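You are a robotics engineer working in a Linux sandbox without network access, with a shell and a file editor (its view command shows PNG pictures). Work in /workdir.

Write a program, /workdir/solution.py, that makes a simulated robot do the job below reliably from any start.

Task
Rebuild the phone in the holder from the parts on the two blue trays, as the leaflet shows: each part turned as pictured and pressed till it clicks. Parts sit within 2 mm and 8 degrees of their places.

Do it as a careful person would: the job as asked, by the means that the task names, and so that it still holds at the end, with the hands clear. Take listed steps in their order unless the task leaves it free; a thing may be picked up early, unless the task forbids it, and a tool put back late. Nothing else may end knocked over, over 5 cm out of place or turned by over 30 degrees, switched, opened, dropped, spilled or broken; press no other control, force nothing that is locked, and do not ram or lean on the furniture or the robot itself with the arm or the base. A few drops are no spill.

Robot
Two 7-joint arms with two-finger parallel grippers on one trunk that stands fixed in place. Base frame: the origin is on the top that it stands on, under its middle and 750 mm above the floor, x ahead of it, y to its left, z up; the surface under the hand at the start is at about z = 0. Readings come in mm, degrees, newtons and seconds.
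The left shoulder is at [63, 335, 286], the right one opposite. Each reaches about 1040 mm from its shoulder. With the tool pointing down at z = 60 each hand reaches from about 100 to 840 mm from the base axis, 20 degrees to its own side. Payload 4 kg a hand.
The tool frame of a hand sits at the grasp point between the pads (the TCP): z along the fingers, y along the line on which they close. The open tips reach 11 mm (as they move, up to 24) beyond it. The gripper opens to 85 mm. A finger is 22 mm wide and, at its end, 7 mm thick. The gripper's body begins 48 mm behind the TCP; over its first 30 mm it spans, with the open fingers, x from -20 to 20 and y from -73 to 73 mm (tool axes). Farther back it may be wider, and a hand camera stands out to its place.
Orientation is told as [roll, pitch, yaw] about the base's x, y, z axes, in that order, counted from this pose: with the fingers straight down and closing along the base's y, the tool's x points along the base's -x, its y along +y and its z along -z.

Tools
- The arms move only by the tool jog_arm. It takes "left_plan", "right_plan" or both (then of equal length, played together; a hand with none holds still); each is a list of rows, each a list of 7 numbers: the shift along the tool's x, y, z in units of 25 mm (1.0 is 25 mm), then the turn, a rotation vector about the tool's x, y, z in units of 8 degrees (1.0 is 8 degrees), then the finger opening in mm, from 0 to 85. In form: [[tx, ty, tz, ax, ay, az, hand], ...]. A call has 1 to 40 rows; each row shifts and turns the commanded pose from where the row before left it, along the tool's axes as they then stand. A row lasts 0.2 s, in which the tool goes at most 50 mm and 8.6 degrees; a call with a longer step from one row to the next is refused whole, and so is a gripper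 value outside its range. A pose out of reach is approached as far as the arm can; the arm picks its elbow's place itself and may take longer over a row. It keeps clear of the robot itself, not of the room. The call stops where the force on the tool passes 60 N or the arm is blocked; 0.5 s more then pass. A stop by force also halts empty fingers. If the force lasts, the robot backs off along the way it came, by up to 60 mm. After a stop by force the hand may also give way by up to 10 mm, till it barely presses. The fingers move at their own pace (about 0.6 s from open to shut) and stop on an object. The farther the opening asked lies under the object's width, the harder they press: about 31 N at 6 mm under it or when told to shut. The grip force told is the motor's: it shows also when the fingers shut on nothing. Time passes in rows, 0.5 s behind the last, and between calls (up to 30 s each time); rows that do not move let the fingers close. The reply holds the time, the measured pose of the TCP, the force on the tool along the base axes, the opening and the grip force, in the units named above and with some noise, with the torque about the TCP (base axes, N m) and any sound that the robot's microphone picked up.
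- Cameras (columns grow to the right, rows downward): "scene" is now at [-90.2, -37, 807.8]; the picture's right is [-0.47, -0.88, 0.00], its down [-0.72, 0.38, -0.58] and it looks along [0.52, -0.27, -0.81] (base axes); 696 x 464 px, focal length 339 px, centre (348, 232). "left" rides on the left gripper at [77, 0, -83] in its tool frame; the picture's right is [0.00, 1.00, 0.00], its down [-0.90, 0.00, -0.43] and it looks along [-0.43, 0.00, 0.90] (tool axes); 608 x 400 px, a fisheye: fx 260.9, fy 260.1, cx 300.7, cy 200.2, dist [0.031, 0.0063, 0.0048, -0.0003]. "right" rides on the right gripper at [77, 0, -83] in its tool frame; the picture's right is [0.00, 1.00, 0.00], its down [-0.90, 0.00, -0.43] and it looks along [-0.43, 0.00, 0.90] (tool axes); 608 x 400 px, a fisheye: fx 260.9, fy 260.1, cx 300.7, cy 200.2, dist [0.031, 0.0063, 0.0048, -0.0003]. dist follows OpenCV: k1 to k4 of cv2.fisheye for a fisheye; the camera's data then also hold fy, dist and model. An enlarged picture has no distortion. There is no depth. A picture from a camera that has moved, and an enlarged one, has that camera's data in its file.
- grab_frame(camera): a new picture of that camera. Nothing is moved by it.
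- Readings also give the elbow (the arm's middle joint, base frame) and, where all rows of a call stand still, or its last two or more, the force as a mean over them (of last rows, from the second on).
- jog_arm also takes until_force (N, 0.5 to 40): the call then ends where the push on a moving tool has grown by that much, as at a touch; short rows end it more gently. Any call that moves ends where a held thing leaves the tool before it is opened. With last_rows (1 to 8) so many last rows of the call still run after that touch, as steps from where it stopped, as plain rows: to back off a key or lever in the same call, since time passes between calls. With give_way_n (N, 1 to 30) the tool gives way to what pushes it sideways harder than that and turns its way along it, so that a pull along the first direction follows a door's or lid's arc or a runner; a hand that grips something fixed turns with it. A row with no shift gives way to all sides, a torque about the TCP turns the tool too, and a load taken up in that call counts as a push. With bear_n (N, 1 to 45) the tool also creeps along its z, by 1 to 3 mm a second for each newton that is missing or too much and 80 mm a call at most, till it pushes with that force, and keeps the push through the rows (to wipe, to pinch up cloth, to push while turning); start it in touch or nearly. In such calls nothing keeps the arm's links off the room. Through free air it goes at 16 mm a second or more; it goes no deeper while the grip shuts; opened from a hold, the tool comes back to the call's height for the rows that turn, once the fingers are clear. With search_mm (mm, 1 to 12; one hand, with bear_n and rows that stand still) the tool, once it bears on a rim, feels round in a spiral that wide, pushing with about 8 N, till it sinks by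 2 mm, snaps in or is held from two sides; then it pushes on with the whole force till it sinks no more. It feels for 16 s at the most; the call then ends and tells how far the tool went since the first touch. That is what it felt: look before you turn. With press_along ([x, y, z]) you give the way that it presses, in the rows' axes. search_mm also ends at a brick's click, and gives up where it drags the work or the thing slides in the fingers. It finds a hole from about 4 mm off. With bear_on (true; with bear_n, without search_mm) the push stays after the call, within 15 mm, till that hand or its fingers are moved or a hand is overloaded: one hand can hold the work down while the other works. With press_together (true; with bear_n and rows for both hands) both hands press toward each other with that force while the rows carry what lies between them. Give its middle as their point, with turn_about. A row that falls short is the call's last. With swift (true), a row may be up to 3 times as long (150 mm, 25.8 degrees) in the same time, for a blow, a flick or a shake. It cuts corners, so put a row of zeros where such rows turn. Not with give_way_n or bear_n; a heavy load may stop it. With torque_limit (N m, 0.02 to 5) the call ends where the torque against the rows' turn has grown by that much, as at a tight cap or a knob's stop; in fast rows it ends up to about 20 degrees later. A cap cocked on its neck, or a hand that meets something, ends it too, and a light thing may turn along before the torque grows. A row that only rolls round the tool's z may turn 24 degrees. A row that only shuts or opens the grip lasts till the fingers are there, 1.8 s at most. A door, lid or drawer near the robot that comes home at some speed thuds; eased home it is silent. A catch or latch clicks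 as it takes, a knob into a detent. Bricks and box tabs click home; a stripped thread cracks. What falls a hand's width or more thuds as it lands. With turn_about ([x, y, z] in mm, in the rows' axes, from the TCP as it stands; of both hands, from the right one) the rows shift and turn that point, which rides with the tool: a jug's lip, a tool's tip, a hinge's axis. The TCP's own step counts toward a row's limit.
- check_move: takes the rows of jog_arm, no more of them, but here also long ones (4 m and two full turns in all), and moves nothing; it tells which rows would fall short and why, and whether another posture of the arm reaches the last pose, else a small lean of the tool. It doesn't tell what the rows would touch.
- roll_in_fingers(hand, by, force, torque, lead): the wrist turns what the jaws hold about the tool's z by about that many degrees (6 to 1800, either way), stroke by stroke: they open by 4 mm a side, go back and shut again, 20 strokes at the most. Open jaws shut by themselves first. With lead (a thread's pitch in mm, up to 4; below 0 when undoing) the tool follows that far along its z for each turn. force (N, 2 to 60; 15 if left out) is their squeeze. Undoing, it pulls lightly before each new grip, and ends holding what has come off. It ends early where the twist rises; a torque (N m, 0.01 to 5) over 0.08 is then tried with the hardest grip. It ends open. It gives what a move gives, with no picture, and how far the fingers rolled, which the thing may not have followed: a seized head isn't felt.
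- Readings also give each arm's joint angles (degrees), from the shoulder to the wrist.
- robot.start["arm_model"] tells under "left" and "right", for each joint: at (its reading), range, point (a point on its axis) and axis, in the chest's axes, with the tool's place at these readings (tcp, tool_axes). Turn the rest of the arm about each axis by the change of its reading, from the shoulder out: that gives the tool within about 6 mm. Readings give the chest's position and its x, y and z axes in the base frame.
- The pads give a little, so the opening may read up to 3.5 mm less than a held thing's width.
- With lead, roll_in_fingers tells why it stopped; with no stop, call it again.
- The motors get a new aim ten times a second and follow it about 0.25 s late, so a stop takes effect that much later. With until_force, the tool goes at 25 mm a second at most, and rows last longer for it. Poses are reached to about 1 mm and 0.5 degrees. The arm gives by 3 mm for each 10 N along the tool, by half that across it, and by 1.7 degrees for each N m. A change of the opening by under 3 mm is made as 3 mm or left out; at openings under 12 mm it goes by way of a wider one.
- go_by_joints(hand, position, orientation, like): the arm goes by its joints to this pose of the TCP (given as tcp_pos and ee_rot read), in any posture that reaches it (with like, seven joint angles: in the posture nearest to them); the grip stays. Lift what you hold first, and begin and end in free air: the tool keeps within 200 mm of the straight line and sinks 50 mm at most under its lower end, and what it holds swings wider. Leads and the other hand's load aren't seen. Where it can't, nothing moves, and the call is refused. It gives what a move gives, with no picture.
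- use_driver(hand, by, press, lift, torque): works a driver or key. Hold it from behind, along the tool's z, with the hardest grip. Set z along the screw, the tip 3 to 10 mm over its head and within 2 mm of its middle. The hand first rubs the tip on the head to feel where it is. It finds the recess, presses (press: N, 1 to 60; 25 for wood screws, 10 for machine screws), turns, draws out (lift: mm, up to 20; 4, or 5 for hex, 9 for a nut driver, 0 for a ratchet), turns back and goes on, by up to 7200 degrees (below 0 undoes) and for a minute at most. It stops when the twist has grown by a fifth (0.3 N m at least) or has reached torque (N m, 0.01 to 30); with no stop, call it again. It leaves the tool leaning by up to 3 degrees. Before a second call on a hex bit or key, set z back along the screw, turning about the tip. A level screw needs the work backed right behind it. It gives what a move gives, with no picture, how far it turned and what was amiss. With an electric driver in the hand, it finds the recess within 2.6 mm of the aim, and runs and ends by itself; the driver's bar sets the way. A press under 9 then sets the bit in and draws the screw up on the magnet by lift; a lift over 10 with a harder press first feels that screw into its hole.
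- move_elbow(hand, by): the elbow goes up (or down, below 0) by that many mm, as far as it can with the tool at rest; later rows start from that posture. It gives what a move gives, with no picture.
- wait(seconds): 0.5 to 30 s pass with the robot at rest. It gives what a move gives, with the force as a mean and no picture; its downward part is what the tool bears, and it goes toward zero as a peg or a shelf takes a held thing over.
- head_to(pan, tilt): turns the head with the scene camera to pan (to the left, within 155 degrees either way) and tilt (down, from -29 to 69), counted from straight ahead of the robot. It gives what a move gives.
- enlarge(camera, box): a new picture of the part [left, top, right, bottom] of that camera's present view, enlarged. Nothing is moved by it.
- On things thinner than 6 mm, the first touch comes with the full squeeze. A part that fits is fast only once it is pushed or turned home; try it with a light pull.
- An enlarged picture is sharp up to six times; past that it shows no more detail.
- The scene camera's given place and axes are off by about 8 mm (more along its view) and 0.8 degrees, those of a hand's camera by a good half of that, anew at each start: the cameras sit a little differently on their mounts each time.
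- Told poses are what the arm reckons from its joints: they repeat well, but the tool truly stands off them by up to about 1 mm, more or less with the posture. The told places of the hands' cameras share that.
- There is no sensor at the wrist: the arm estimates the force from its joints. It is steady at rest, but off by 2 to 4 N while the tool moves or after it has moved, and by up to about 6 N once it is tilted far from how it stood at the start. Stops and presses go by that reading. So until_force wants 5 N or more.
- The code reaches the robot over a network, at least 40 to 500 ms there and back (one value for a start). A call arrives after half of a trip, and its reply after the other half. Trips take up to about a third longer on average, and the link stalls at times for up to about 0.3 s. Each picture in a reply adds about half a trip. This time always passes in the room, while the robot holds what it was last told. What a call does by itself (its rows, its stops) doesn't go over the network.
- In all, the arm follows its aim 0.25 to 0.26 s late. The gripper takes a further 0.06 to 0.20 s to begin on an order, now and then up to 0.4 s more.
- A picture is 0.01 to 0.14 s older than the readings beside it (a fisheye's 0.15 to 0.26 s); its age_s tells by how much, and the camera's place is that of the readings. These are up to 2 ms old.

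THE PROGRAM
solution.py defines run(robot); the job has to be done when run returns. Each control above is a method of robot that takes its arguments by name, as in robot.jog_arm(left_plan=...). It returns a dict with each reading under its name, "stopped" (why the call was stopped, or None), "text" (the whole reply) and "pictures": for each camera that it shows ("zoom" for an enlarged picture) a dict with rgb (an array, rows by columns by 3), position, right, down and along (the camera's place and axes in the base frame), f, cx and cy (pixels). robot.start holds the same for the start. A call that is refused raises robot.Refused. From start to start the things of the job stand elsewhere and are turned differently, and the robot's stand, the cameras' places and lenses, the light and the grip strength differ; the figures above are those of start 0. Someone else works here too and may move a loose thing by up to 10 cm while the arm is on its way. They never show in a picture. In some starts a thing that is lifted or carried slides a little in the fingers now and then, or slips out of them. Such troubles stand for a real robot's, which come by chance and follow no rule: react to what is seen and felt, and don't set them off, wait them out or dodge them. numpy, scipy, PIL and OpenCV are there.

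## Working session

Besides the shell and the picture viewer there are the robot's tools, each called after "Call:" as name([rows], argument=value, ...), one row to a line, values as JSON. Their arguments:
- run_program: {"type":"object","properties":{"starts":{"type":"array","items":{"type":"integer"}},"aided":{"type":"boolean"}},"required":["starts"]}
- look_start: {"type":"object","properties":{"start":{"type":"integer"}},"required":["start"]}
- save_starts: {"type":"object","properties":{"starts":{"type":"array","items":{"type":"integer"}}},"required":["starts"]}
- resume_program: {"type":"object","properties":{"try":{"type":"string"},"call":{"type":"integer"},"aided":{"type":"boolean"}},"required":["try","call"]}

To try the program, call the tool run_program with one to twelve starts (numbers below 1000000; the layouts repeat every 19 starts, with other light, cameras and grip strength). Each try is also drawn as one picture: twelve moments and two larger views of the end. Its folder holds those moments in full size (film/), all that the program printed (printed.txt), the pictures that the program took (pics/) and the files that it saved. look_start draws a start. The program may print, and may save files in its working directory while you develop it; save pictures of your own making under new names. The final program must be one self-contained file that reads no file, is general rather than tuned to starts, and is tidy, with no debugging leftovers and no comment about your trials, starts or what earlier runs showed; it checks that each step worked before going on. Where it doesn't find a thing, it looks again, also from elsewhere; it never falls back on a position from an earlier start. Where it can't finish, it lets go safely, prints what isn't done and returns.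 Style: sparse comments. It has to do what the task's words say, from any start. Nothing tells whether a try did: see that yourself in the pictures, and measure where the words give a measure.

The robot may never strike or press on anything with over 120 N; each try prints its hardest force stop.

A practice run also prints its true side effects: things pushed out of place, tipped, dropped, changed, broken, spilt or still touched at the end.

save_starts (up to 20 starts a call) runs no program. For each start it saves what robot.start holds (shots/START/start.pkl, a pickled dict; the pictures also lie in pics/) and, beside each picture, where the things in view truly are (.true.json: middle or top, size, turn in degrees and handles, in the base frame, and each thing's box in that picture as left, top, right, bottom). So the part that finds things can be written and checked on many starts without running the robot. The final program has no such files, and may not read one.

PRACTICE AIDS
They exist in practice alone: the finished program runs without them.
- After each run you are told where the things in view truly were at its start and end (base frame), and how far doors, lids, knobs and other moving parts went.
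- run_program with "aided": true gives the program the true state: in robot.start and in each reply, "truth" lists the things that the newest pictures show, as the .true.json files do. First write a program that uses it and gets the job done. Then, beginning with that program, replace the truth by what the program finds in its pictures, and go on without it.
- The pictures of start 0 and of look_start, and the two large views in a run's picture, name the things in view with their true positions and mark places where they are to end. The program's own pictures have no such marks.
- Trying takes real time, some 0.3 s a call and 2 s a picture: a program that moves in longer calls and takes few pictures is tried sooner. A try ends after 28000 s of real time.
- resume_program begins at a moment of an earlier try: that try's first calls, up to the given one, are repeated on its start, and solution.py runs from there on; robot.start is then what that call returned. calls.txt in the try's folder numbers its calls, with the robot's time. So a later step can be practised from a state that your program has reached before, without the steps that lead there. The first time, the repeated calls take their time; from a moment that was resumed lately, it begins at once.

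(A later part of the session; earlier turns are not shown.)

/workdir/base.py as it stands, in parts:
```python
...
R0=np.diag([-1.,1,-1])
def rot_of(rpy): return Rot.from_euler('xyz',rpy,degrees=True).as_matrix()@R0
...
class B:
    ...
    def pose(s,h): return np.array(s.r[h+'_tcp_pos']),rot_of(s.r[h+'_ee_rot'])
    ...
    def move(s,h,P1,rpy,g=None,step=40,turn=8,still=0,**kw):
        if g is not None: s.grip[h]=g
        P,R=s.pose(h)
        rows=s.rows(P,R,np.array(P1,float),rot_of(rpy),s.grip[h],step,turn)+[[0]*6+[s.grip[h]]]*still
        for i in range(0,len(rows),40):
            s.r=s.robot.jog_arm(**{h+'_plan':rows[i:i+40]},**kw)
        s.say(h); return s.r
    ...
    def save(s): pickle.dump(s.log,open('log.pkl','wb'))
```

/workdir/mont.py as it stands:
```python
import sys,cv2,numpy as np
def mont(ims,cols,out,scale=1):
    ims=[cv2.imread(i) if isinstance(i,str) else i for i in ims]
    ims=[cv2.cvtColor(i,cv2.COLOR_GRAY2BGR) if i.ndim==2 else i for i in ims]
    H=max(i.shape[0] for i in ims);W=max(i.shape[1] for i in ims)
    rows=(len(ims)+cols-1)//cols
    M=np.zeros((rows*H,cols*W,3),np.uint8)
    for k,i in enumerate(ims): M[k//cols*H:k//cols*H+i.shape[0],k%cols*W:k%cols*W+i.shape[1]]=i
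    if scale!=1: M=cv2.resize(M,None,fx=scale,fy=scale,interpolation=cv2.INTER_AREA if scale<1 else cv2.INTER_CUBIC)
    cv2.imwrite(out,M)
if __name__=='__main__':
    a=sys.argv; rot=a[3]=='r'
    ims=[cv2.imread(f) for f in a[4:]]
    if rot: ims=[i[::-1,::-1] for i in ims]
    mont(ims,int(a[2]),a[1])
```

Call:
run_program(starts=[11])

```text
start 11: the program ran to its end; ended at 109 s after 96 calls; force stops 0; side effects: none; picture: runs/007_start11/film.png
truly, at the start (base frame, mm): rear camera middle [345.0, 220.0, 16.0], turned -84.0 degrees; earpiece middle [352.0, 158.0, 15.0], turned -84.0 degrees; front camera middle [358.0, 98.0, 16.0], turned -84.0 degrees; main board middle [287.0, -196.0, 15.0], turned -93.0 degrees; shield can middle [289.0, 214.0, 14.0], turned -84.0 degrees; charging board middle [294.0, 152.0, 16.0], turned -84.0 degrees; loudspeaker middle [302.0, 92.0, 16.0], turned -84.0 degrees; sim reader middle [234.0, 208.0, 15.0], turned -84.0 degrees; vibration motor middle [240.0, 146.0, 15.0], turned -84.0 degrees; slim battery middle [289.0, -273.0, 16.0], turned -93.0 degrees; flex strip middle [199.0, -268.0, 15.0], turned -93.0 degrees; board cover middle [203.0, -191.0, 15.0], turned -93.0 degrees; port bracket middle [247.0, 86.0, 15.0], turned -84.0 degrees; teal back cover middle [241.0, -352.0, 16.0], turned -93.0 degrees; phone leaflet middle [548.0, -155.0, 133.0], turned -85.0 degrees; thumb nut middle [386.0, 296.0, 14.0], turned -90.0 degrees
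truly, at the end (base frame, mm): rear camera middle [345.0, 220.0, 16.0], turned -84.0 degrees; earpiece middle [352.0, 158.0, 15.0], turned -84.0 degrees; front camera middle [358.0, 98.0, 16.0], turned -84.0 degrees; main board middle [287.0, -196.0, 15.0], turned -93.0 degrees; shield can middle [289.0, 214.0, 14.0], turned -84.0 degrees; charging board middle [294.0, 152.0, 16.0], turned -84.0 degrees; loudspeaker middle [302.0, 92.0, 16.0], turned -84.0 degrees; sim reader middle [234.0, 208.0, 15.0], turned -84.0 degrees; vibration motor middle [240.0, 146.0, 15.0], turned -84.0 degrees; slim battery middle [289.0, -273.0, 16.0], turned -93.0 degrees; flex strip middle [199.0, -268.0, 15.0], turned -93.0 degrees; board cover middle [203.0, -191.0, 15.0], turned -93.0 degrees; port bracket middle [247.0, 86.0, 15.0], turned -84.0 degrees; teal back cover middle [241.0, -352.0, 16.0], turned -93.0 degrees; small blue kitting tray middle [294.0, 152.0, 8.0], turned -84.0 degrees; large blue kitting tray middle [241.0, -273.0, 9.0], turned -93.0 degrees
e row's line, as far along as the tool got"]
[0, 0, 0] 81.2 right [150.1, -30.3, 22.0] [-0.1, 0.2, -0.1] F [-1.7, -0.3, 2.3] w 44.9 0.4 None []
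[0, 0, -2] 82.4 right [150.1, -30.2, 21.8] [-0.1, 0.1, -0.1] F [-1.9, -1.5, 7.1] w 45.2 0.5 None []
[0, 0, -2] 83.7 right [150.1, -30.0, 21.7] [-0.1, 0.1, -0.1] F [-1.9, -1.9, 13.1] w 45.6 2.4 None []
[0, 0, 20] 84.7 right [150.3, -30.6, 38.2] [-0.1, 0.1, -0.1] F [-0.7, 0.6, -0.3] w 44.9 0.1 None []
[0, 0, 0] 86.4 right [150.2, -30.6, 38.0] [-0.1, 0.2, -0.1] F [-0.8, 0.4, -0.3] w 60.1 0.1 None []
[0, 0, -8.0] 87.5 right [150.0, -30.5, 29.9] [-0.2, 0.2, -0.1] F [-0.2, -1.0, 0.2] w 60.1 0.1 None []
[0, 0, -25] 91.0 right [150.3, -30.6, 19.2] [-0.1, 0.1, -0.2] F [-1.4, -0.1, 0.4] w 60.1 0.0 stopped in row 14 (right hand): the force on the tool changed by as much as was asked; the commanded pose now lies on the row's line, as far along as the tool got ["stopped in row 14 (right hand): the force on the tool changed by as much as was asked; the commanded pose now lies on the row's line, as far along as the tool got"]
[0, 0, 0] 92.3 right [150.3, -30.5, 19.2] [-0.1, 0.1, -0.2] F [-1.4, 0.0, 0.2] w 60.1 0.1 None []
[0, 0, -2] 93.5 right [150.2, -30.4, 19.0] [-0.1, 0.1, -0.2] F [-1.9, -0.3, 4.8] w 60.5 1.3 None []
[0, 0, -2] 94.8 right [150.4, -30.0, 18.7] [-0.2, 0.0, -0.2] F [-1.8, -0.7, 10.9] w 60.8 3.4 None []
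[0, 0, 20] 95.8 right [150.3, -30.7, 35.0] [-0.1, 0.1, -0.1] F [-1.4, 0.4, 0.9] w 60.1 0.0 None []
[0, 0, 0] 97.7 right [150.3, -30.4, 35.1] [-0.1, 0.1, -0.1] F [-1.7, 0.5, 0.6] w 84.6 0.1 None []
[0, 0, -5.100000000000001] 98.8 right [149.9, -30.1, 29.7] [-0.1, 0.2, -0.2] F [-1.9, 0.1, 1.6] w 84.6 0.1 None []
[0, 0, -25] 104.1 right [150.2, -30.4, 10.8] [0.0, 0.1, -0.2] F [-2.5, 1.5, 0.8] w 85.0 0.9 stopped in row 23 (right hand): the force on the tool changed by as much as was asked; the commanded pose now lies on the row's line, as far along as the tool got ["stopped in row 23 (right hand): the force on the tool changed by as much as was asked; the commanded pose now lies on the row's line, as far along as the tool got"]
[0, 0, 0] 105.3 right [150.2, -30.3, 10.9] [0.0, 0.1, -0.2] F [-2.5, 1.2, 0.7] w 85.0 0.3 None []
[0, 0, -2] 106.7 right [150.2, -30.1, 10.7] [0.0, 0.1, -0.2] F [-2.1, 0.9, 6.2] w 85.0 1.6 None []
[0, 0, -2] 108.0 right [150.2, -30.1, 10.6] [0.0, 0.0, -0.2] F [-2.4, -0.3, 12.8] w 85.4 1.9 None []
[0, 0, 20] 109.1 right [150.4, -31.1, 26.8] [0.0, 0.1, -0.1] F [-1.8, 0.1, -0.1] w 84.6 0.2 None []
```

```bash
cd /workdir; cut -c1-260 runs/007_start11/printed.txt
```

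```text
2.0 left [399.3, 480.2, 282.7] [-0.1, -0.3, 0.1] F [1.2, -1.6, -0.9] w 85.0 0.1 None []
3.9 right [299.1, -100.3, 251.9] [-0.2, -0.2, 0.0] F [-0.4, 0.9, 1.0] w 85.0 0.1 None []
5.7 right [290.2, -49.0, 70.5] [0.1, 0.1, 0.0] F [-0.4, -0.3, -0.1] w 19.9 0.0 None []
[0, 0, 0] 6.6 right [290.5, -49.0, 70.7] [0.2, 0.1, -0.1] F [-0.5, -0.3, -0.2] w 19.9 0.0 None []
[0, 0, 0] 7.5 right [290.5, -49.0, 70.6] [0.2, 0.1, -0.1] F [-0.5, -0.4, -0.2] w 19.9 0.1 None []
[0, 0, 0] 8.4 right [290.5, -49.0, 70.7] [0.2, 0.1, -0.1] F [-0.5, -0.3, -0.2] w 19.9 0.0 None []
[0.3, 0, 0] 9.5 right [290.5, -49.0, 70.6] [0.2, 0.1, -0.1] F [-0.5, -0.4, -0.2] w 19.9 0.0 None []
[0.3, 0, 0] 10.6 right [290.9, -49.4, 70.8] [0.2, 0.1, 0.0] F [0.1, -0.3, 0.9] w 19.9 0.1 None []
[0.3, 0, 0] 11.8 right [291.2, -49.5, 70.7] [0.2, 0.1, -0.1] F [-0.8, 0.7, 1.1] w 19.9 0.2 None []
[0.3, 0, 0] 12.9 right [291.2, -49.4, 70.7] [0.2, 0.1, -0.1] F [-0.8, 0.7, 1.0] w 19.9 0.0 None []
[0.3, 0, 0] 14.0 right [291.2, -49.4, 70.7] [0.2, 0.1, -0.1] F [-0.8, 0.6, 1.1] w 19.9 0.0 None []
[-0.3, 0, 0] 15.2 right [291.2, -49.4, 70.7] [0.2, 0.1, -0.1] F [-0.7, 0.7, 1.0] w 19.9 0.1 None []
[-0.3, 0, 0] 16.4 right [291.2, -49.4, 70.7] [0.2, 0.1, -0.1] F [-0.7, 0.7, 1.1] w 19.9 0.0 None []
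[-0.3, 0, 0] 17.5 right [291.2, -49.4, 70.7] [0.2, 0.1, -0.1] F [-0.7, 0.5, 1.0] w 19.9 0.1 None []
[-0.3, 0, 0] 18.6 right [290.1, -49.0, 70.5] [0.2, 0.1, -0.1] F [-0.7, 1.3, 0.2] w 19.9 0.1 None []
[-0.3, 0, 0] 19.8 right [290.2, -49.0, 70.6] [0.2, 0.1, -0.1] F [-0.7, 1.3, 0.2] w 19.9 0.1 None []
[0, 0.3, 0] 20.9 right [290.2, -49.0, 70.6] [0.2, 0.1, -0.1] F [-0.6, 1.2, 0.2] w 19.9 0.0 None []
[0, 0.3, 0] 21.8 right [290.2, -49.0, 70.6] [0.2, 0.1, -0.1] F [-0.7, 1.1, 0.2] w 19.9 0.1 None []
[0, 0.3, 0] 22.6 right [290.5, -47.9, 70.6] [0.2, 0.1, -0.1] F [-1.4, 0.6, 1.0] w 19.9 0.2 None []
[0, 0.3, 0] 23.5 right [290.5, -48.0, 70.5] [0.2, 0.1, -0.1] F [-1.4, 0.6, 1.1] w 19.9 0.1 None []
[0, 0.3, 0] 24.4 right [290.5, -48.0, 70.6] [0.2, 0.1, -0.1] F [-1.3, 0.6, 1.0] w 19.9 0.1 None []
[0, -0.3, 0] 25.3 right [290.5, -48.0, 70.6] [0.2, 0.1, -0.1] F [-1.3, 0.6, 1.0] w 19.9 0.0 None []
[0, -0.3, 0] 26.1 right [290.5, -48.0, 70.6] [0.2, 0.1, -0.1] F [-1.4, 0.6, 1.1] w 19.9 0.0 None []
[0, -0.3, 0] 27.0 right [290.5, -48.0, 70.6] [0.2, 0.1, -0.1] F [-1.4, 0.6, 1.0] w 19.9 0.0 None []
[0, -0.3, 0] 27.9 right [290.4, -49.0, 70.4] [0.2, 0.1, -0.1] F [-2.4, 1.1, 1.5] w 19.9 0.1 None []
[0, -0.3, 0] 28.8 right [290.4, -48.9, 70.3] [0.2, 0.1, -0.1] F [-2.2, 1.3, 1.6] w 19.9 0.1 None []
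[0, 0, 0.3] 29.6 right [290.4, -48.9, 70.3] [0.2, 0.1, -0.1] F [-2.3, 1.2, 1.6] w 19.9 0.0 None []
[0, 0, 0.3] 30.5 right [290.4, -48.9, 70.3] [0.2, 0.1, -0.1] F [-2.3, 1.2, 1.6] w 19.9 0.1 None []
[0, 0, 0.3] 31.4 right [290.2, -49.0, 71.4] [0.2, 0.1, -0.1] F [-1.4, 0.9, 1.3] w 19.9 0.0 None []
[0, 0, 0.3] 32.3 right [290.1, -49.1, 71.3] [0.2, 0.1, -0.1] F [-1.4, 0.9, 1.3] w 19.9 0.1 None []
[0, 0, 0.3] 33.1 right [290.1, -49.1, 71.3] [0.2, 0.1, -0.1] F [-1.4, 0.9, 1.4] w 19.9 0.1 None []
[0, 0, -0.3] 34.0 right [290.1, -49.1, 71.3] [0.2, 0.1, -0.1] F [-1.3, 0.9, 1.3] w 19.9 0.1 None []
[0, 0, -0.3] 34.9 right [290.1, -49.1, 71.3] [0.2, 0.1, -0.1] F [-1.4, 1.0, 1.3] w 19.9 0.1 None []
[0, 0, -0.3] 35.7 right [290.1, -49.1, 71.3] [0.2, 0.1, -0.1] F [-1.4, 0.8, 1.4] w 19.9 0.1 None []
[0, 0, -0.3] 36.6 right [290.0, -48.9, 70.0] [0.2, 0.1, -0.1] F [-0.3, 1.1, 1.1] w 19.9 0.0 None []
[0, 0, -0.3] 37.4 right [290.1, -48.9, 70.2] [0.2, 0.1, -0.1] F [-0.3, 1.2, 1.0] w 19.9 0.1 None []
[0, 0, 0, 0, 0, 0.2] 38.3 right [290.1, -48.9, 70.2] [0.2, 0.1, -0.1] F [-0.3, 1.1, 1.2] w 19.9 0.2 None []
[0, 0, 0, 0, 0, 0.2] 39.2 right [290.1, -48.9, 70.2] [0.2, 0.1, 0.5] F [-1.4, 0.5, 0.8] w 19.9 0.1 None []
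[0, 0, 0, 0, 0, 0.2] 40.0 right [290.0, -48.9, 70.1] [0.2, 0.1, 0.4] F [-1.3, 0.6, 0.8] w 19.9 0.1 None []
[0, 0, 0, 0, 0, -0.2] 40.9 right [290.1, -48.9, 70.2] [0.2, 0.1, 0.4] F [-1.4, 0.7, 0.7] w 19.9 0.1 None []
[0, 0, 0, 0, 0, -0.2] 41.8 right [290.1, -48.9, 70.1] [0.2, 0.1, 0.4] F [-1.3, 0.7, 0.9] w 19.9 0.1 None []
[0, 0, 0, 0, 0, -0.2] 42.7 right [290.0, -48.9, 70.1] [0.2, 0.1, -0.1] F [-0.7, -0.2, 0.0] w 19.9 0.1 None []
44.3 right [150.0, -30.8, 70.8] [0.2, 0.0, 0.0] F [0.8, -0.3, -0.2] w 0.0 26.3 None []
[0, 0, 0] 45.8 right [150.4, -30.7, 70.7] [0.2, 0.1, -0.1] F [0.7, -0.3, -0.2] w 0.0 26.5 None []
[0, 0, -40.7] 47.0 right [150.1, -30.7, 29.2] [0.2, 0.1, -0.1] F [-0.5, 0.5, 0.2] w 0.0 26.5 None []
[0, 0, -25] 49.4 right [149.7, -30.2, 24.0] [0.2, 0.1, -0.1] F [0.3, 1.8, 1.8] w 0.0 26.3 stopped in row 9 (right hand): the force on the tool changed by as much as was asked; the commanded pose now lies on the row's line, as far along as the tool got ["stoppe
[0, 0, 0] 50.7 right [149.8, -30.2, 24.0] [0.2, 0.1, -0.1] F [0.3, 1.7, 1.5] w 0.0 27.0 None []
[0, 0, -2] 52.0 right [149.8, -30.2, 24.0] [0.2, 0.0, -0.1] F [0.1, 0.9, 7.1] w 0.0 26.9 None []
[0, 0, -2] 53.2 right [149.8, -30.2, 23.9] [0.3, 0.0, -0.1] F [-0.2, 0.0, 13.0] w 0.0 26.5 None []
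[0, 0, 20] 54.3 right [150.1, -30.3, 39.9] [0.3, 0.0, -0.1] F [-1.0, 0.5, -0.3] w 0.0 26.5 None []
[0, 0, 0] 56.0 right [150.1, -30.1, 39.8] [-0.2, 0.2, -0.1] F [-0.9, 0.1, -0.6] w 14.8 0.1 None []
[0, 0, -9.799999999999997] 57.1 right [149.9, -30.8, 30.0] [-0.3, 0.2, -0.1] F [-1.2, 1.0, 0.2] w 14.8 0.0 None []
[0, 0, -25] 59.4 right [150.4, -30.8, 24.3] [-0.2, 0.2, -0.1] F [0.5, 1.6, -0.4] w 14.8 0.0 stopped in row 8 (right hand): the force on the tool changed by as much as was asked; the commanded pose now lies on the row's line, as far along as the tool got ["stop
[0, 0, 0] 60.7 right [150.4, -30.7, 24.3] [-0.2, 0.2, -0.1] F [0.5, 1.6, -0.4] w 14.8 0.0 None []
[0, 0, -2] 61.9 right [150.4, -30.7, 24.2] [-0.1, 0.1, -0.1] F [0.4, 0.7, 4.8] w 14.8 0.1 None []
[0, 0, -2] 63.2 right [150.4, -30.6, 24.2] [-0.1, 0.1, -0.1] F [0.4, -0.1, 10.7] w 15.2 0.4 None []
[0, 0, 20] 64.3 right [150.2, -30.3, 40.5] [-0.2, 0.2, -0.1] F [-0.5, 0.1, -1.0] w 14.8 0.1 None []
[0, 0, 0] 66.0 right [150.2, -30.3, 40.4] [-0.2, 0.2, -0.1] F [-0.5, 0.0, -0.9] w 30.0 0.1 None []
[0, 0, -10.399999999999999] 67.0 right [150.0, -30.3, 29.4] [-0.2, 0.2, -0.1] F [-1.4, 1.2, 0.7] w 30.0 0.1 None []
[0, 0, -25] 69.4 right [149.8, -30.3, 23.8] [-0.2, 0.2, -0.1] F [-0.2, -1.0, 1.5] w 30.0 0.0 stopped in row 8 (right hand): the force on the tool changed by as much as was asked; the commanded pose now lies on the row's line, as far along as the tool got ["sto
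[0, 0, 0] 70.6 right [149.8, -30.2, 23.8] [-0.2, 0.2, -0.1] F [-0.1, -0.8, 1.4] w 30.0 0.0 None []
[0, 0, -2] 71.9 right [149.8, -30.1, 23.7] [-0.1, 0.1, -0.1] F [-0.2, -1.6, 6.3] w 30.0 0.2 None []
[0, 0, -2] 73.2 right [149.8, -30.0, 23.6] [-0.1, 0.1, -0.1] F [-0.4, -2.4, 12.4] w 30.4 1.3 None []
[0, 0, 20] 74.2 right [149.9, -29.9, 39.8] [-0.1, 0.2, -0.1] F [0.0, 0.1, 0.0] w 30.0 0.0 None []
[0, 0, 0] 76.1 right [149.6, -31.0, 39.8] [-0.2, 0.2, -0.1] F [-0.5, 0.1, -0.1] w 44.9 0.0 None []
[0, 0, -9.799999999999997] 77.2 right [149.5, -30.2, 29.4] [-0.2, 0.2, -0.1] F [-0.9, -0.2, 1.4] w 44.9 0.0 None []
[0, 0, -25] 79.9 right [150.0, -30.4, 22.0] [-0.1, 0.2, -0.1] F [-1.6, -0.4, 2.4] w 44.9 0.0 stopped in row 10 (right hand): the force on the tool changed by as much as was asked; the commanded pose now lies on the row's line, as far along as the tool got ["st
[0, 0, 0] 81.2 right [150.1, -30.3, 22.0] [-0.1, 0.2, -0.1] F [-1.7, -0.3, 2.3] w 44.9 0.4 None []
[0, 0, -2] 82.4 right [150.1, -30.2, 21.8] [-0.1, 0.1, -0.1] F [-1.9, -1.5, 7.1] w 45.2 0.5 None []
[0, 0, -2] 83.7 right [150.1, -30.0, 21.7] [-0.1, 0.1, -0.1] F [-1.9, -1.9, 13.1] w 45.6 2.4 None []
[0, 0, 20] 84.7 right [150.3, -30.6, 38.2] [-0.1, 0.1, -0.1] F [-0.7, 0.6, -0.3] w 44.9 0.1 None []
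[0, 0, 0] 86.4 right [150.2, -30.6, 38.0] [-0.1, 0.2, -0.1] F [-0.8, 0.4, -0.3] w 60.1 0.1 None []
[0, 0, -8.0] 87.5 right [150.0, -30.5, 29.9] [-0.2, 0.2, -0.1] F [-0.2, -1.0, 0.2] w 60.1 0.1 None []
[0, 0, -25] 91.0 right [150.3, -30.6, 19.2] [-0.1, 0.1, -0.2] F [-1.4, -0.1, 0.4] w 60.1 0.0 stopped in row 14 (right hand): the force on the tool changed by as much as was asked; the commanded pose now lies on the row's line, as far along as the tool got ["st
[0, 0, 0] 92.3 right [150.3, -30.5, 19.2] [-0.1, 0.1, -0.2] F [-1.4, 0.0, 0.2] w 60.1 0.1 None []
[0, 0, -2] 93.5 right [150.2, -30.4, 19.0] [-0.1, 0.1, -0.2] F [-1.9, -0.3, 4.8] w 60.5 1.3 None []
[0, 0, -2] 94.8 right [150.4, -30.0, 18.7] [-0.2, 0.0, -0.2] F [-1.8, -0.7, 10.9] w 60.8 3.4 None []
[0, 0, 20] 95.8 right [150.3, -30.7, 35.0] [-0.1, 0.1, -0.1] F [-1.4, 0.4, 0.9] w 60.1 0.0 None []
[0, 0, 0] 97.7 right [150.3, -30.4, 35.1] [-0.1, 0.1, -0.1] F [-1.7, 0.5, 0.6] w 84.6 0.1 None []
[0, 0, -5.100000000000001] 98.8 right [149.9, -30.1, 29.7] [-0.1, 0.2, -0.2] F [-1.9, 0.1, 1.6] w 84.6 0.1 None []
[0, 0, -25] 104.1 right [150.2, -30.4, 10.8] [0.0, 0.1, -0.2] F [-2.5, 1.5, 0.8] w 85.0 0.9 stopped in row 23 (right hand): the force on the tool changed by as much as was asked; the commanded pose now lies on the row's line, as far along as the tool got ["sto
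[0, 0, 0] 105.3 right [150.2, -30.3, 10.9] [0.0, 0.1, -0.2] F [-2.5, 1.2, 0.7] w 85.0 0.3 None []
[0, 0, -2] 106.7 right [150.2, -30.1, 10.7] [0.0, 0.1, -0.2] F [-2.1, 0.9, 6.2] w 85.0 1.6 None []
[0, 0, -2] 108.0 right [150.2, -30.1, 10.6] [0.0, 0.0, -0.2] F [-2.4, -0.3, 12.8] w 85.4 1.9 None []
[0, 0, 20] 109.1 right [150.4, -31.1, 26.8] [0.0, 0.1, -0.1] F [-1.8, 0.1, -0.1] w 84.6 0.2 None []
```

```bash
cd /workdir
cat > exp.py <<'EOF'
def run(robot):
    b=B(robot)
    P0,Rr=b.pose('right')
    S={'P':P0.copy(),'R':R0.copy()}
    rec=[]
    def go(P1,tag,n=None,still=0,pic=False,**kw):
        P1=np.array(P1,float)
        rows=b.rows(S['P'],R0,P1,R0,20,step=40 if n is None else np.linalg.norm(P1-S['P'])/n+1e-6)+[[0]*6+[20]]*still
        b.r=robot.jog_arm(right_plan=rows,**kw)
        rec.append((tag,P1-S['P'],np.array(b.r['right_tcp_pos'])-P1,np.array(b.r['right_ee_rot']),b.r['time']))
        S['P']=P1
        if pic:
            r=robot.enlarge(camera='right',box=[240,140,360,260]); b.log.append((tag,"right",r['pictures']['zoom'],{k:v for k,v in b.r.items() if k!='pictures'}))
    go([300,-100,252],'a'); C=np.array([290,-50,70.]); go(C,'a')
    for i in range(12):
        go(C+[0,0,1.3],'z1.3'); go(C,'z1.3',pic=True)
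    for i in range(8):
        go(C+[1.3,0,0],'x1.3'); go(C,'x1.3')
    for i in range(8):
        go(C+[0,0,8],'z8'); go(C,'z8')
    for i in range(8):
        go(C+[0,0,8],'z8slow',n=8); go(C,'z8slow',n=8)
    for i in range(8):
        go(C+[0,0,4],'z4uf',n=4,until_force=8); go(C,'z4uf',n=4,until_force=8)
    for i in range(8):
        go(C+[0,0,4],'z4still',still=3); go(C,'z4still',still=3)
    for i in range(8):
        go(C+[0,0,4],'gw',give_way_n=5); go(C,'gw',give_way_n=5)
    pickle.dump(rec,open('rec.pkl','wb'))
    b.save()
EOF
cat base.py exp.py > solution.py
```

```text
(no output)
```

Call:
run_program(starts=[11])

```text
start 11: the program ran to its end; ended at 154 s after 134 calls; force stops 0; side effects: none; picture: runs/008_start11/film.png
truly, at the start (base frame, mm): rear camera middle [345.0, 220.0, 16.0], turned -84.0 degrees; earpiece middle [352.0, 158.0, 15.0], turned -84.0 degrees; front camera middle [358.0, 98.0, 16.0], turned -84.0 degrees; main board middle [287.0, -196.0, 15.0], turned -93.0 degrees; shield can middle [289.0, 214.0, 14.0], turned -84.0 degrees; charging board middle [294.0, 152.0, 16.0], turned -84.0 degrees; loudspeaker middle [302.0, 92.0, 16.0], turned -84.0 degrees; sim reader middle [234.0, 208.0, 15.0], turned -84.0 degrees; vibration motor middle [240.0, 146.0, 15.0], turned -84.0 degrees; slim battery middle [289.0, -273.0, 16.0], turned -93.0 degrees; flex strip middle [199.0, -268.0, 15.0], turned -93.0 degrees; board cover middle [203.0, -191.0, 15.0], turned -93.0 degrees; port bracket middle [247.0, 86.0, 15.0], turned -84.0 degrees; teal back cover middle [241.0, -352.0, 16.0], turned -93.0 degrees; phone leaflet middle [548.0, -155.0, 133.0], turned -85.0 degrees; thumb nut middle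 [386.0, 296.0, 14.0], turned -90.0 degrees
truly, at the end (base frame, mm): rear camera middle [345.0, 220.0, 16.0], turned -84.0 degrees; earpiece middle [352.0, 158.0, 15.0], turned -84.0 degrees; front camera middle [358.0, 98.0, 16.0], turned -84.0 degrees; main board middle [287.0, -196.0, 15.0], turned -93.0 degrees; shield can middle [289.0, 214.0, 14.0], turned -84.0 degrees; charging board middle [294.0, 152.0, 16.0], turned -84.0 degrees; loudspeaker middle [302.0, 92.0, 16.0], turned -84.0 degrees; sim reader middle [234.0, 208.0, 15.0], turned -84.0 degrees; vibration motor middle [240.0, 146.0, 15.0], turned -84.0 degrees; slim battery middle [289.0, -273.0, 16.0], turned -93.0 degrees; flex strip middle [199.0, -268.0, 15.0], turned -93.0 degrees; board cover middle [203.0, -191.0, 15.0], turned -93.0 degrees; port bracket middle [247.0, 86.0, 15.0], turned -84.0 degrees; teal back cover middle [241.0, -352.0, 16.0], turned -93.0 degrees; small blue kitting tray middle [294.0, 152.0, 8.0], turned -84.0 degrees; large blue kitting tray middle [241.0, -273.0, 9.0], turned -93.0 degrees
```

```bash
cd /workdir; python3 -c "
import pickle,numpy as np
np.set_printoptions(precision=2,suppress=True,linewidth=200)
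rec=pickle.load(open('runs/008_start11/rec.pkl','rb'))
for tag in dict.fromkeys(r[0] for r in rec):
    E=np.array([np.r_[r[2],r[3]] for r in rec if r[0]==tag]); print(tag,E.mean(0),E.std(0), 'diff',np.diff(E,axis=0).std(0)/2**.5)
for r in rec[2:26]: print(r[1],r[2],r[3])
"
```

```text
a [-0.95 -0.75  0.15 -0.05  0.2  -0.1 ] [0.25 0.25 0.05 0.05 0.1  0.  ] diff [0. 0. 0. 0. 0. 0.]
z1.3 [-0.41 -0.29  0.1   0.05  0.17 -0.1 ] [0.15 0.17 0.25 0.05 0.05 0.  ] diff [0.15 0.12 0.17 0.07 0.05 0.  ]
x1.3 [-0.47 -0.23  0.06  0.05  0.2  -0.1 ] [0.26 0.27 0.2  0.05 0.   0.  ] diff [0.21 0.27 0.11 0.07 0.   0.  ]
z8 [-0.46 -0.34  0.16  0.05  0.16 -0.1 ] [0.27 0.19 0.3  0.05 0.05 0.  ] diff [0.24 0.17 0.37 0.07 0.07 0.  ]
z8slow [-0.29 -0.41  0.18  0.05  0.19 -0.1 ] [0.36 0.19 0.22 0.05 0.02 0.  ] diff [0.48 0.17 0.21 0.07 0.03 0.  ]
z4uf [-0.38 -0.34 -0.01  0.05  0.17 -0.07] [0.33 0.18 0.28 0.05 0.05 0.04] diff [0.42 0.19 0.27 0.07 0.06 0.05]
z4still [-0.44 -0.5   0.21  0.02  0.2  -0.1 ] [0.17 0.24 0.33 0.04 0.   0.  ] diff [0.18 0.29 0.41 0.04 0.   0.  ]
gw [-0.47 -0.31  0.22  0.05  0.15 -0.07] [0.24 0.15 0.31 0.05 0.05 0.04] diff [0.25 0.11 0.39 0.07 0.07 0.05]
[0.  0.  1.3] [-0.2  0.   0.2] [ 0.1  0.1 -0.1]
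[ 0.   0.  -1.3] [-0.4  0.1  0.2] [ 0.   0.2 -0.1]
[0.  0.  1.3] [-0.2  0.1  0.4] [ 0.1  0.1 -0.1]
[ 0.   0.  -1.3] [-0.5 -0.5 -0.1] [ 0.   0.2 -0.1]
[0.  0.  1.3] [-0.3 -0.5 -0.3] [ 0.1  0.2 -0.1]
[ 0.   0.  -1.3] [-0.4 -0.4 -0.2] [ 0.   0.2 -0.1]
[0.  0.  1.3] [-0.6 -0.4  0.1] [ 0.1  0.2 -0.1]
[ 0.   0.  -1.3] [-0.3 -0.3 -0.3] [ 0.   0.2 -0.1]
[0.  0.  1.3] [-0.3 -0.3 -0.2] [ 0.1  0.2 -0.1]
[ 0.   0.  -1.3] [-0.4 -0.5 -0.4] [ 0.   0.2 -0.1]
[0.  0.  1.3] [-0.6 -0.3  0. ] [ 0.1  0.2 -0.1]
[ 0.   0.  -1.3] [-0.7 -0.5  0.1] [ 0.   0.2 -0.1]
[0.  0.  1.3] [-0.6 -0.5  0.2] [ 0.1  0.1 -0.1]
[ 0.   0.  -1.3] [-0.5 -0.4  0.1] [ 0.   0.2 -0.1]
[0.  0.  1.3] [-0.3 -0.2  0.3] [ 0.1  0.1 -0.1]
[ 0.   0.  -1.3] [-0.3 -0.3  0.1] [ 0.   0.2 -0.1]
[0.  0.  1.3] [-0.5 -0.3  0. ] [ 0.1  0.2 -0.1]
[ 0.   0.  -1.3] [-0.5 -0.4  0.4] [ 0.   0.2 -0.1]
[0.  0.  1.3] [-0.3 -0.2  0.4] [ 0.1  0.1 -0.1]
[ 0.   0.  -1.3] [-0.7 -0.3  0.1] [ 0.   0.2 -0.1]
[0.  0.  1.3] [-0.2 -0.3  0.4] [ 0.1  0.1 -0.1]
[ 0.   0.  -1.3] [-0.5 -0.2  0.5] [ 0.   0.2 -0.1]
[0.  0.  1.3] [-0.3 -0.1  0.3] [ 0.1  0.1 -0.1]
[ 0.   0.  -1.3] [-0.3 -0.2  0.2] [ 0.   0.2 -0.1]
```

```bash
cd /workdir
cat > exp.py <<'EOF'
PARTS={'rear camera':[345,220,16],'earpiece':[352,158,15],'front camera':[358,98,16],'shield can':[289,214,14],'charging board':[294,152,16],'loudspeaker':[302,92,16],'sim reader':[234,208,15],'vibration motor':[240,146,15],'port bracket':[247,86,15],'main board':[287,-196,15],'slim battery':[289,-273,16],'flex strip':[199,-268,15],'board cover':[203,-191,15],'teal back cover':[241,-352,16]}
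def view(b,h,X,rpy,dist,z,tag):
    R=rot_of(rpy); X=np.array(X,float)
    d=R@np.array([-.43,0,.9])
    P=X-d*dist-R@np.array([77,0,-83])
    b.move(h,P,rpy,still=1)
    H,W=400,608; w=W/z/2
    r=b.robot.enlarge(camera=h,box=[int(300-w),int(200-w),int(300+w),int(200+w)])
    b.log.append((tag,h,r['pictures']['zoom'],{k:v for k,v in b.r.items() if k!='pictures'}))
def run(robot):
    b=B(robot)
    b.move('left',[400,480,283],[0,0,0])
    b.move('right',[330,-150,252],[0,0,0])
    b.move('right',[330,-37,152],[0,0,0])
    C=np.array([286,-48,15.])
    for yaw in (0,45,90):
        for dx in (-45,0,45):
            view(b,'right',C+[dx,0,0],[0,0,yaw],150,6,'frame')
        view(b,'right',C,[0,0,yaw],170,2.6,'frame')
    for dx in (-55,0,55):
        view(b,'right',C+[dx,0,0],[0,-42,90],170,6,'frame side')
    for n,X in list(PARTS.items())[:9]:
        view(b,'right',X,[0,-42,96],170,6,n)
    b.move('right',[330,-37,152],[0,0,0])
    for n,X in list(PARTS.items())[:9]:
        view(b,'right',X,[0,-25,6],170,6,n)
    b.move('right',[330,-37,152],[0,0,0])
    b.move('right',[380,-400,330],[0,0,0])
    b.move('left',[330,100,252],[0,0,0])
    b.move('left',[330,-37,152],[0,0,-90])
    for dx in (-45,0,45):
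        view(b,'left',C+[dx,0,0],[0,0,-90],150,6,'frame')
    view(b,'left',C,[0,0,-90],170,2.6,'frame')
    b.move('left',[330,-37,152],[0,-42,-90])
    for n,X in list(PARTS.items())[9:]:
        if n=='teal back cover':
            for dx in (-40,40): view(b,'left',np.array(X)+[dx,20,0],[0,-42,-93],170,6,n)
        else: view(b,'left',X,[0,-42,-93],170,6 if n!='flex strip' else 5,n)
    for n,X in list(PARTS.items())[9:]:
        view(b,'left',X,[0,-15,-93],190,6 if n not in('flex strip','teal back cover') else 3.3,n)
    b.save()
EOF
cat base.py exp.py > solution.py
```

```text
(no output)
```

Call:
run_program(starts=[11])

```text
start 11: the program ran to its end; ended at 104 s after 105 calls; force stops 0; side effects: none; picture: runs/009_start11/film.png
truly, at the start (base frame, mm): rear camera middle [345.0, 220.0, 16.0], turned -84.0 degrees; earpiece middle [352.0, 158.0, 15.0], turned -84.0 degrees; front camera middle [358.0, 98.0, 16.0], turned -84.0 degrees; main board middle [287.0, -196.0, 15.0], turned -93.0 degrees; shield can middle [289.0, 214.0, 14.0], turned -84.0 degrees; charging board middle [294.0, 152.0, 16.0], turned -84.0 degrees; loudspeaker middle [302.0, 92.0, 16.0], turned -84.0 degrees; sim reader middle [234.0, 208.0, 15.0], turned -84.0 degrees; vibration motor middle [240.0, 146.0, 15.0], turned -84.0 degrees; slim battery middle [289.0, -273.0, 16.0], turned -93.0 degrees; flex strip middle [199.0, -268.0, 15.0], turned -93.0 degrees; board cover middle [203.0, -191.0, 15.0], turned -93.0 degrees; port bracket middle [247.0, 86.0, 15.0], turned -84.0 degrees; teal back cover middle [241.0, -352.0, 16.0], turned -93.0 degrees; phone leaflet middle [548.0, -155.0, 133.0], turned -85.0 degrees; thumb nut middle [386.0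, 296.0, 14.0], turned -90.0 degrees
truly, at the end (base frame, mm): rear camera middle [345.0, 220.0, 16.0], turned -84.0 degrees; earpiece middle [352.0, 158.0, 15.0], turned -84.0 degrees; front camera middle [358.0, 98.0, 16.0], turned -84.0 degrees; main board middle [287.0, -196.0, 15.0], turned -93.0 degrees; shield can middle [289.0, 214.0, 14.0], turned -84.0 degrees; charging board middle [294.0, 152.0, 16.0], turned -84.0 degrees; loudspeaker middle [302.0, 92.0, 16.0], turned -84.0 degrees; sim reader middle [234.0, 208.0, 15.0], turned -84.0 degrees; vibration motor middle [240.0, 146.0, 15.0], turned -84.0 degrees; slim battery middle [289.0, -273.0, 16.0], turned -93.0 degrees; flex strip middle [199.0, -268.0, 15.0], turned -93.0 degrees; board cover middle [203.0, -191.0, 15.0], turned -93.0 degrees; port bracket middle [247.0, 86.0, 15.0], turned -84.0 degrees; teal back cover middle [241.0, -352.0, 16.0], turned -93.0 degrees; large blue kitting tray middle [241.0, -273.0, 9.0], turned -93.0 degrees; phone leaflet middle [548.0, -155.0, 133.0], turned -85.0 degrees
] F [0.5, 1.4, 1.9] w 85.0 0.0 None ['hardest press of base, trunk or arm so far: 39 N', 'stops so far: 1']
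80.1 left [286.7, -60.3, 67.2] [-0.1, 0.2, -89.6] F [-2.3, -0.1, -0.4] w 85.0 0.1 None ['hardest press of base, trunk or arm so far: 39 N', 'stops so far: 1']
81.7 left [330.7, -60.7, 66.9] [-0.1, 0.1, -90.2] F [-1.0, -0.9, 0.7] w 85.0 0.1 None ['hardest press of base, trunk or arm so far: 39 N', 'stops so far: 1']
83.2 left [285.9, -51.9, 84.8] [0.1, 0.1, -90.2] F [1.9, 0.8, -1.9] w 85.0 0.1 None ['hardest press of base, trunk or arm so far: 39 N', 'stops so far: 1']
85.3 left [329.6, -36.3, 151.9] [-0.3, -42.2, -89.7] F [-1.2, 1.9, -0.3] w 85.0 0.0 None ['hardest press of base, trunk or arm so far: 39 N', 'stops so far: 1']
87.0 left [290.4, -152.6, 69.5] [0.4, -42.3, -93.1] F [-0.1, 2.7, 0.9] w 85.0 0.1 None ['hardest press of base, trunk or arm so far: 39 N', 'stops so far: 1']
88.6 left [292.0, -229.8, 71.2] [-0.1, -41.7, -92.8] F [0.2, 2.3, 0.9] w 85.0 0.0 None ['hardest press of base, trunk or arm so far: 39 N', 'stops so far: 1']
90.3 left [200.2, -223.5, 69.1] [-0.1, -41.8, -92.9] F [0.0, 1.2, 1.5] w 85.0 0.1 None ['hardest press of base, trunk or arm so far: 39 N', 'stops so far: 1']
91.9 left [206.2, -147.1, 68.9] [0.2, -42.4, -93.0] F [-0.3, 1.2, 0.8] w 85.0 0.0 None ['hardest press of base, trunk or arm so far: 39 N', 'stops so far: 1']
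93.8 left [202.5, -288.7, 70.5] [-0.2, -42.0, -93.2] F [-0.8, 3.8, 0.2] w 85.0 0.1 None ['hardest press of base, trunk or arm so far: 39 N', 'stops so far: 1']
95.5 left [284.0, -287.0, 70.4] [0.0, -42.1, -93.2] F [-1.1, 0.7, 2.3] w 85.0 0.0 None ['hardest press of base, trunk or arm so far: 39 N', 'stops so far: 1']
97.5 left [286.6, -169.3, 100.3] [0.2, -14.9, -92.9] F [-0.3, 1.9, -1.2] w 85.0 0.0 None ['hardest press of base, trunk or arm so far: 39 N', 'stops so far: 1']
99.0 left [290.3, -232.4, 99.1] [0.0, -14.7, -93.0] F [0.1, 0.8, -1.6] w 85.0 0.1 None ['hardest press of base, trunk or arm so far: 39 N', 'stops so far: 1']
100.2 left [290.4, -232.1, 99.4] [0.0, -14.8, -93.0] F [-0.2, 0.8, -1.6] w 85.0 0.0 None ['hardest press of base, trunk or arm so far: 39 N', 'stops so far: 1']
101.9 left [204.8, -163.8, 98.7] [0.1, -14.8, -92.9] F [2.8, 1.1, -0.7] w 85.0 0.1 None ['hardest press of base, trunk or arm so far: 39 N', 'stops so far: 1']
103.6 left [226.7, -259.2, 99.5] [-0.2, -15.2, -92.9] F [-0.9, 0.9, -1.6] w 85.0 0.0 None ['hardest press of base, trunk or arm so far: 39 N', 'stops so far: 1']
```

```bash
cd /workdir/runs/009_start11/pics; grep -v "None \[\]" ../printed.txt | cut -c1-200; f=(0*_zoom.png 1*_zoom.png); ls *zoom.png | wc -l;  python3 ../../../mont.py /workdir/tmp/a.png 3 r ${f[@]:12:3}; python3 -c "
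import sys;sys.path.insert(0,'/workdir')
import pickle,cv2,numpy as np
from mont import mont
L=pickle.load(open('../log.pkl','rb'))
g=lambda i:L[i][2]['rgb'][::-1,::-1,::-1]
mont([cv2.resize(g(i)[200:400,130:480],None,fx=1.7,fy=1.7,interpolation=cv2.INTER_CUBIC) for i in range(15,24)],3,'/workdir/tmp/b.png')
mont([g(i)[150:470] for i in range(37,43)],3,'/workdir/tmp/c.png')
"
```

```text
71.0 right [356.4, -240.3, 256.6] [-0.2, -0.5, 0.7] F [0.1, 0.9, -0.2] w 85.0 0.0 stopped in row 8 (right hand): the arm was blocked (upper arm on something outside); the commanded pose is now the mea
73.8 left [329.6, 99.6, 252.0] [0.1, -0.1, 0.1] F [-0.8, 0.3, -0.5] w 85.0 0.0 None ['hardest press of base, trunk or arm so far: 39 N', 'stops so far: 1']
76.9 left [330.2, -37.5, 153.4] [-0.2, 0.1, -90.3] F [1.7, 1.1, -1.5] w 85.0 0.0 None ['hardest press of base, trunk or arm so far: 39 N', 'stops so far: 1']
78.6 left [240.4, -60.7, 66.8] [0.2, -0.4, -90.1] F [0.5, 1.4, 1.9] w 85.0 0.0 None ['hardest press of base, trunk or arm so far: 39 N', 'stops so far: 1']
80.1 left [286.7, -60.3, 67.2] [-0.1, 0.2, -89.6] F [-2.3, -0.1, -0.4] w 85.0 0.1 None ['hardest press of base, trunk or arm so far: 39 N', 'stops so far: 1']
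81.7 left [330.7, -60.7, 66.9] [-0.1, 0.1, -90.2] F [-1.0, -0.9, 0.7] w 85.0 0.1 None ['hardest press of base, trunk or arm so far: 39 N', 'stops so far: 1']
83.2 left [285.9, -51.9, 84.8] [0.1, 0.1, -90.2] F [1.9, 0.8, -1.9] w 85.0 0.1 None ['hardest press of base, trunk or arm so far: 39 N', 'stops so far: 1']
85.3 left [329.6, -36.3, 151.9] [-0.3, -42.2, -89.7] F [-1.2, 1.9, -0.3] w 85.0 0.0 None ['hardest press of base, trunk or arm so far: 39 N', 'stops so far: 1']
87.0 left [290.4, -152.6, 69.5] [0.4, -42.3, -93.1] F [-0.1, 2.7, 0.9] w 85.0 0.1 None ['hardest press of base, trunk or arm so far: 39 N', 'stops so far: 1']
88.6 left [292.0, -229.8, 71.2] [-0.1, -41.7, -92.8] F [0.2, 2.3, 0.9] w 85.0 0.0 None ['hardest press of base, trunk or arm so far: 39 N', 'stops so far: 1']
90.3 left [200.2, -223.5, 69.1] [-0.1, -41.8, -92.9] F [0.0, 1.2, 1.5] w 85.0 0.1 None ['hardest press of base, trunk or arm so far: 39 N', 'stops so far: 1']
91.9 left [206.2, -147.1, 68.9] [0.2, -42.4, -93.0] F [-0.3, 1.2, 0.8] w 85.0 0.0 None ['hardest press of base, trunk or arm so far: 39 N', 'stops so far: 1']
93.8 left [202.5, -288.7, 70.5] [-0.2, -42.0, -93.2] F [-0.8, 3.8, 0.2] w 85.0 0.1 None ['hardest press of base, trunk or arm so far: 39 N', 'stops so far: 1']
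95.5 left [284.0, -287.0, 70.4] [0.0, -42.1, -93.2] F [-1.1, 0.7, 2.3] w 85.0 0.0 None ['hardest press of base, trunk or arm so far: 39 N', 'stops so far: 1']
97.5 left [286.6, -169.3, 100.3] [0.2, -14.9, -92.9] F [-0.3, 1.9, -1.2] w 85.0 0.0 None ['hardest press of base, trunk or arm so far: 39 N', 'stops so far: 1']
99.0 left [290.3, -232.4, 99.1] [0.0, -14.7, -93.0] F [0.1, 0.8, -1.6] w 85.0 0.1 None ['hardest press of base, trunk or arm so far: 39 N', 'stops so far: 1']
100.2 left [290.4, -232.1, 99.4] [0.0, -14.8, -93.0] F [-0.2, 0.8, -1.6] w 85.0 0.0 None ['hardest press of base, trunk or arm so far: 39 N', 'stops so far: 1']
101.9 left [204.8, -163.8, 98.7] [0.1, -14.8, -92.9] F [2.8, 1.1, -0.7] w 85.0 0.1 None ['hardest press of base, trunk or arm so far: 39 N', 'stops so far: 1']
103.6 left [226.7, -259.2, 99.5] [-0.2, -15.2, -92.9] F [-0.9, 0.9, -1.6] w 85.0 0.0 None ['hardest press of base, trunk or arm so far: 39 N', 'stops so far: 1']
48
```

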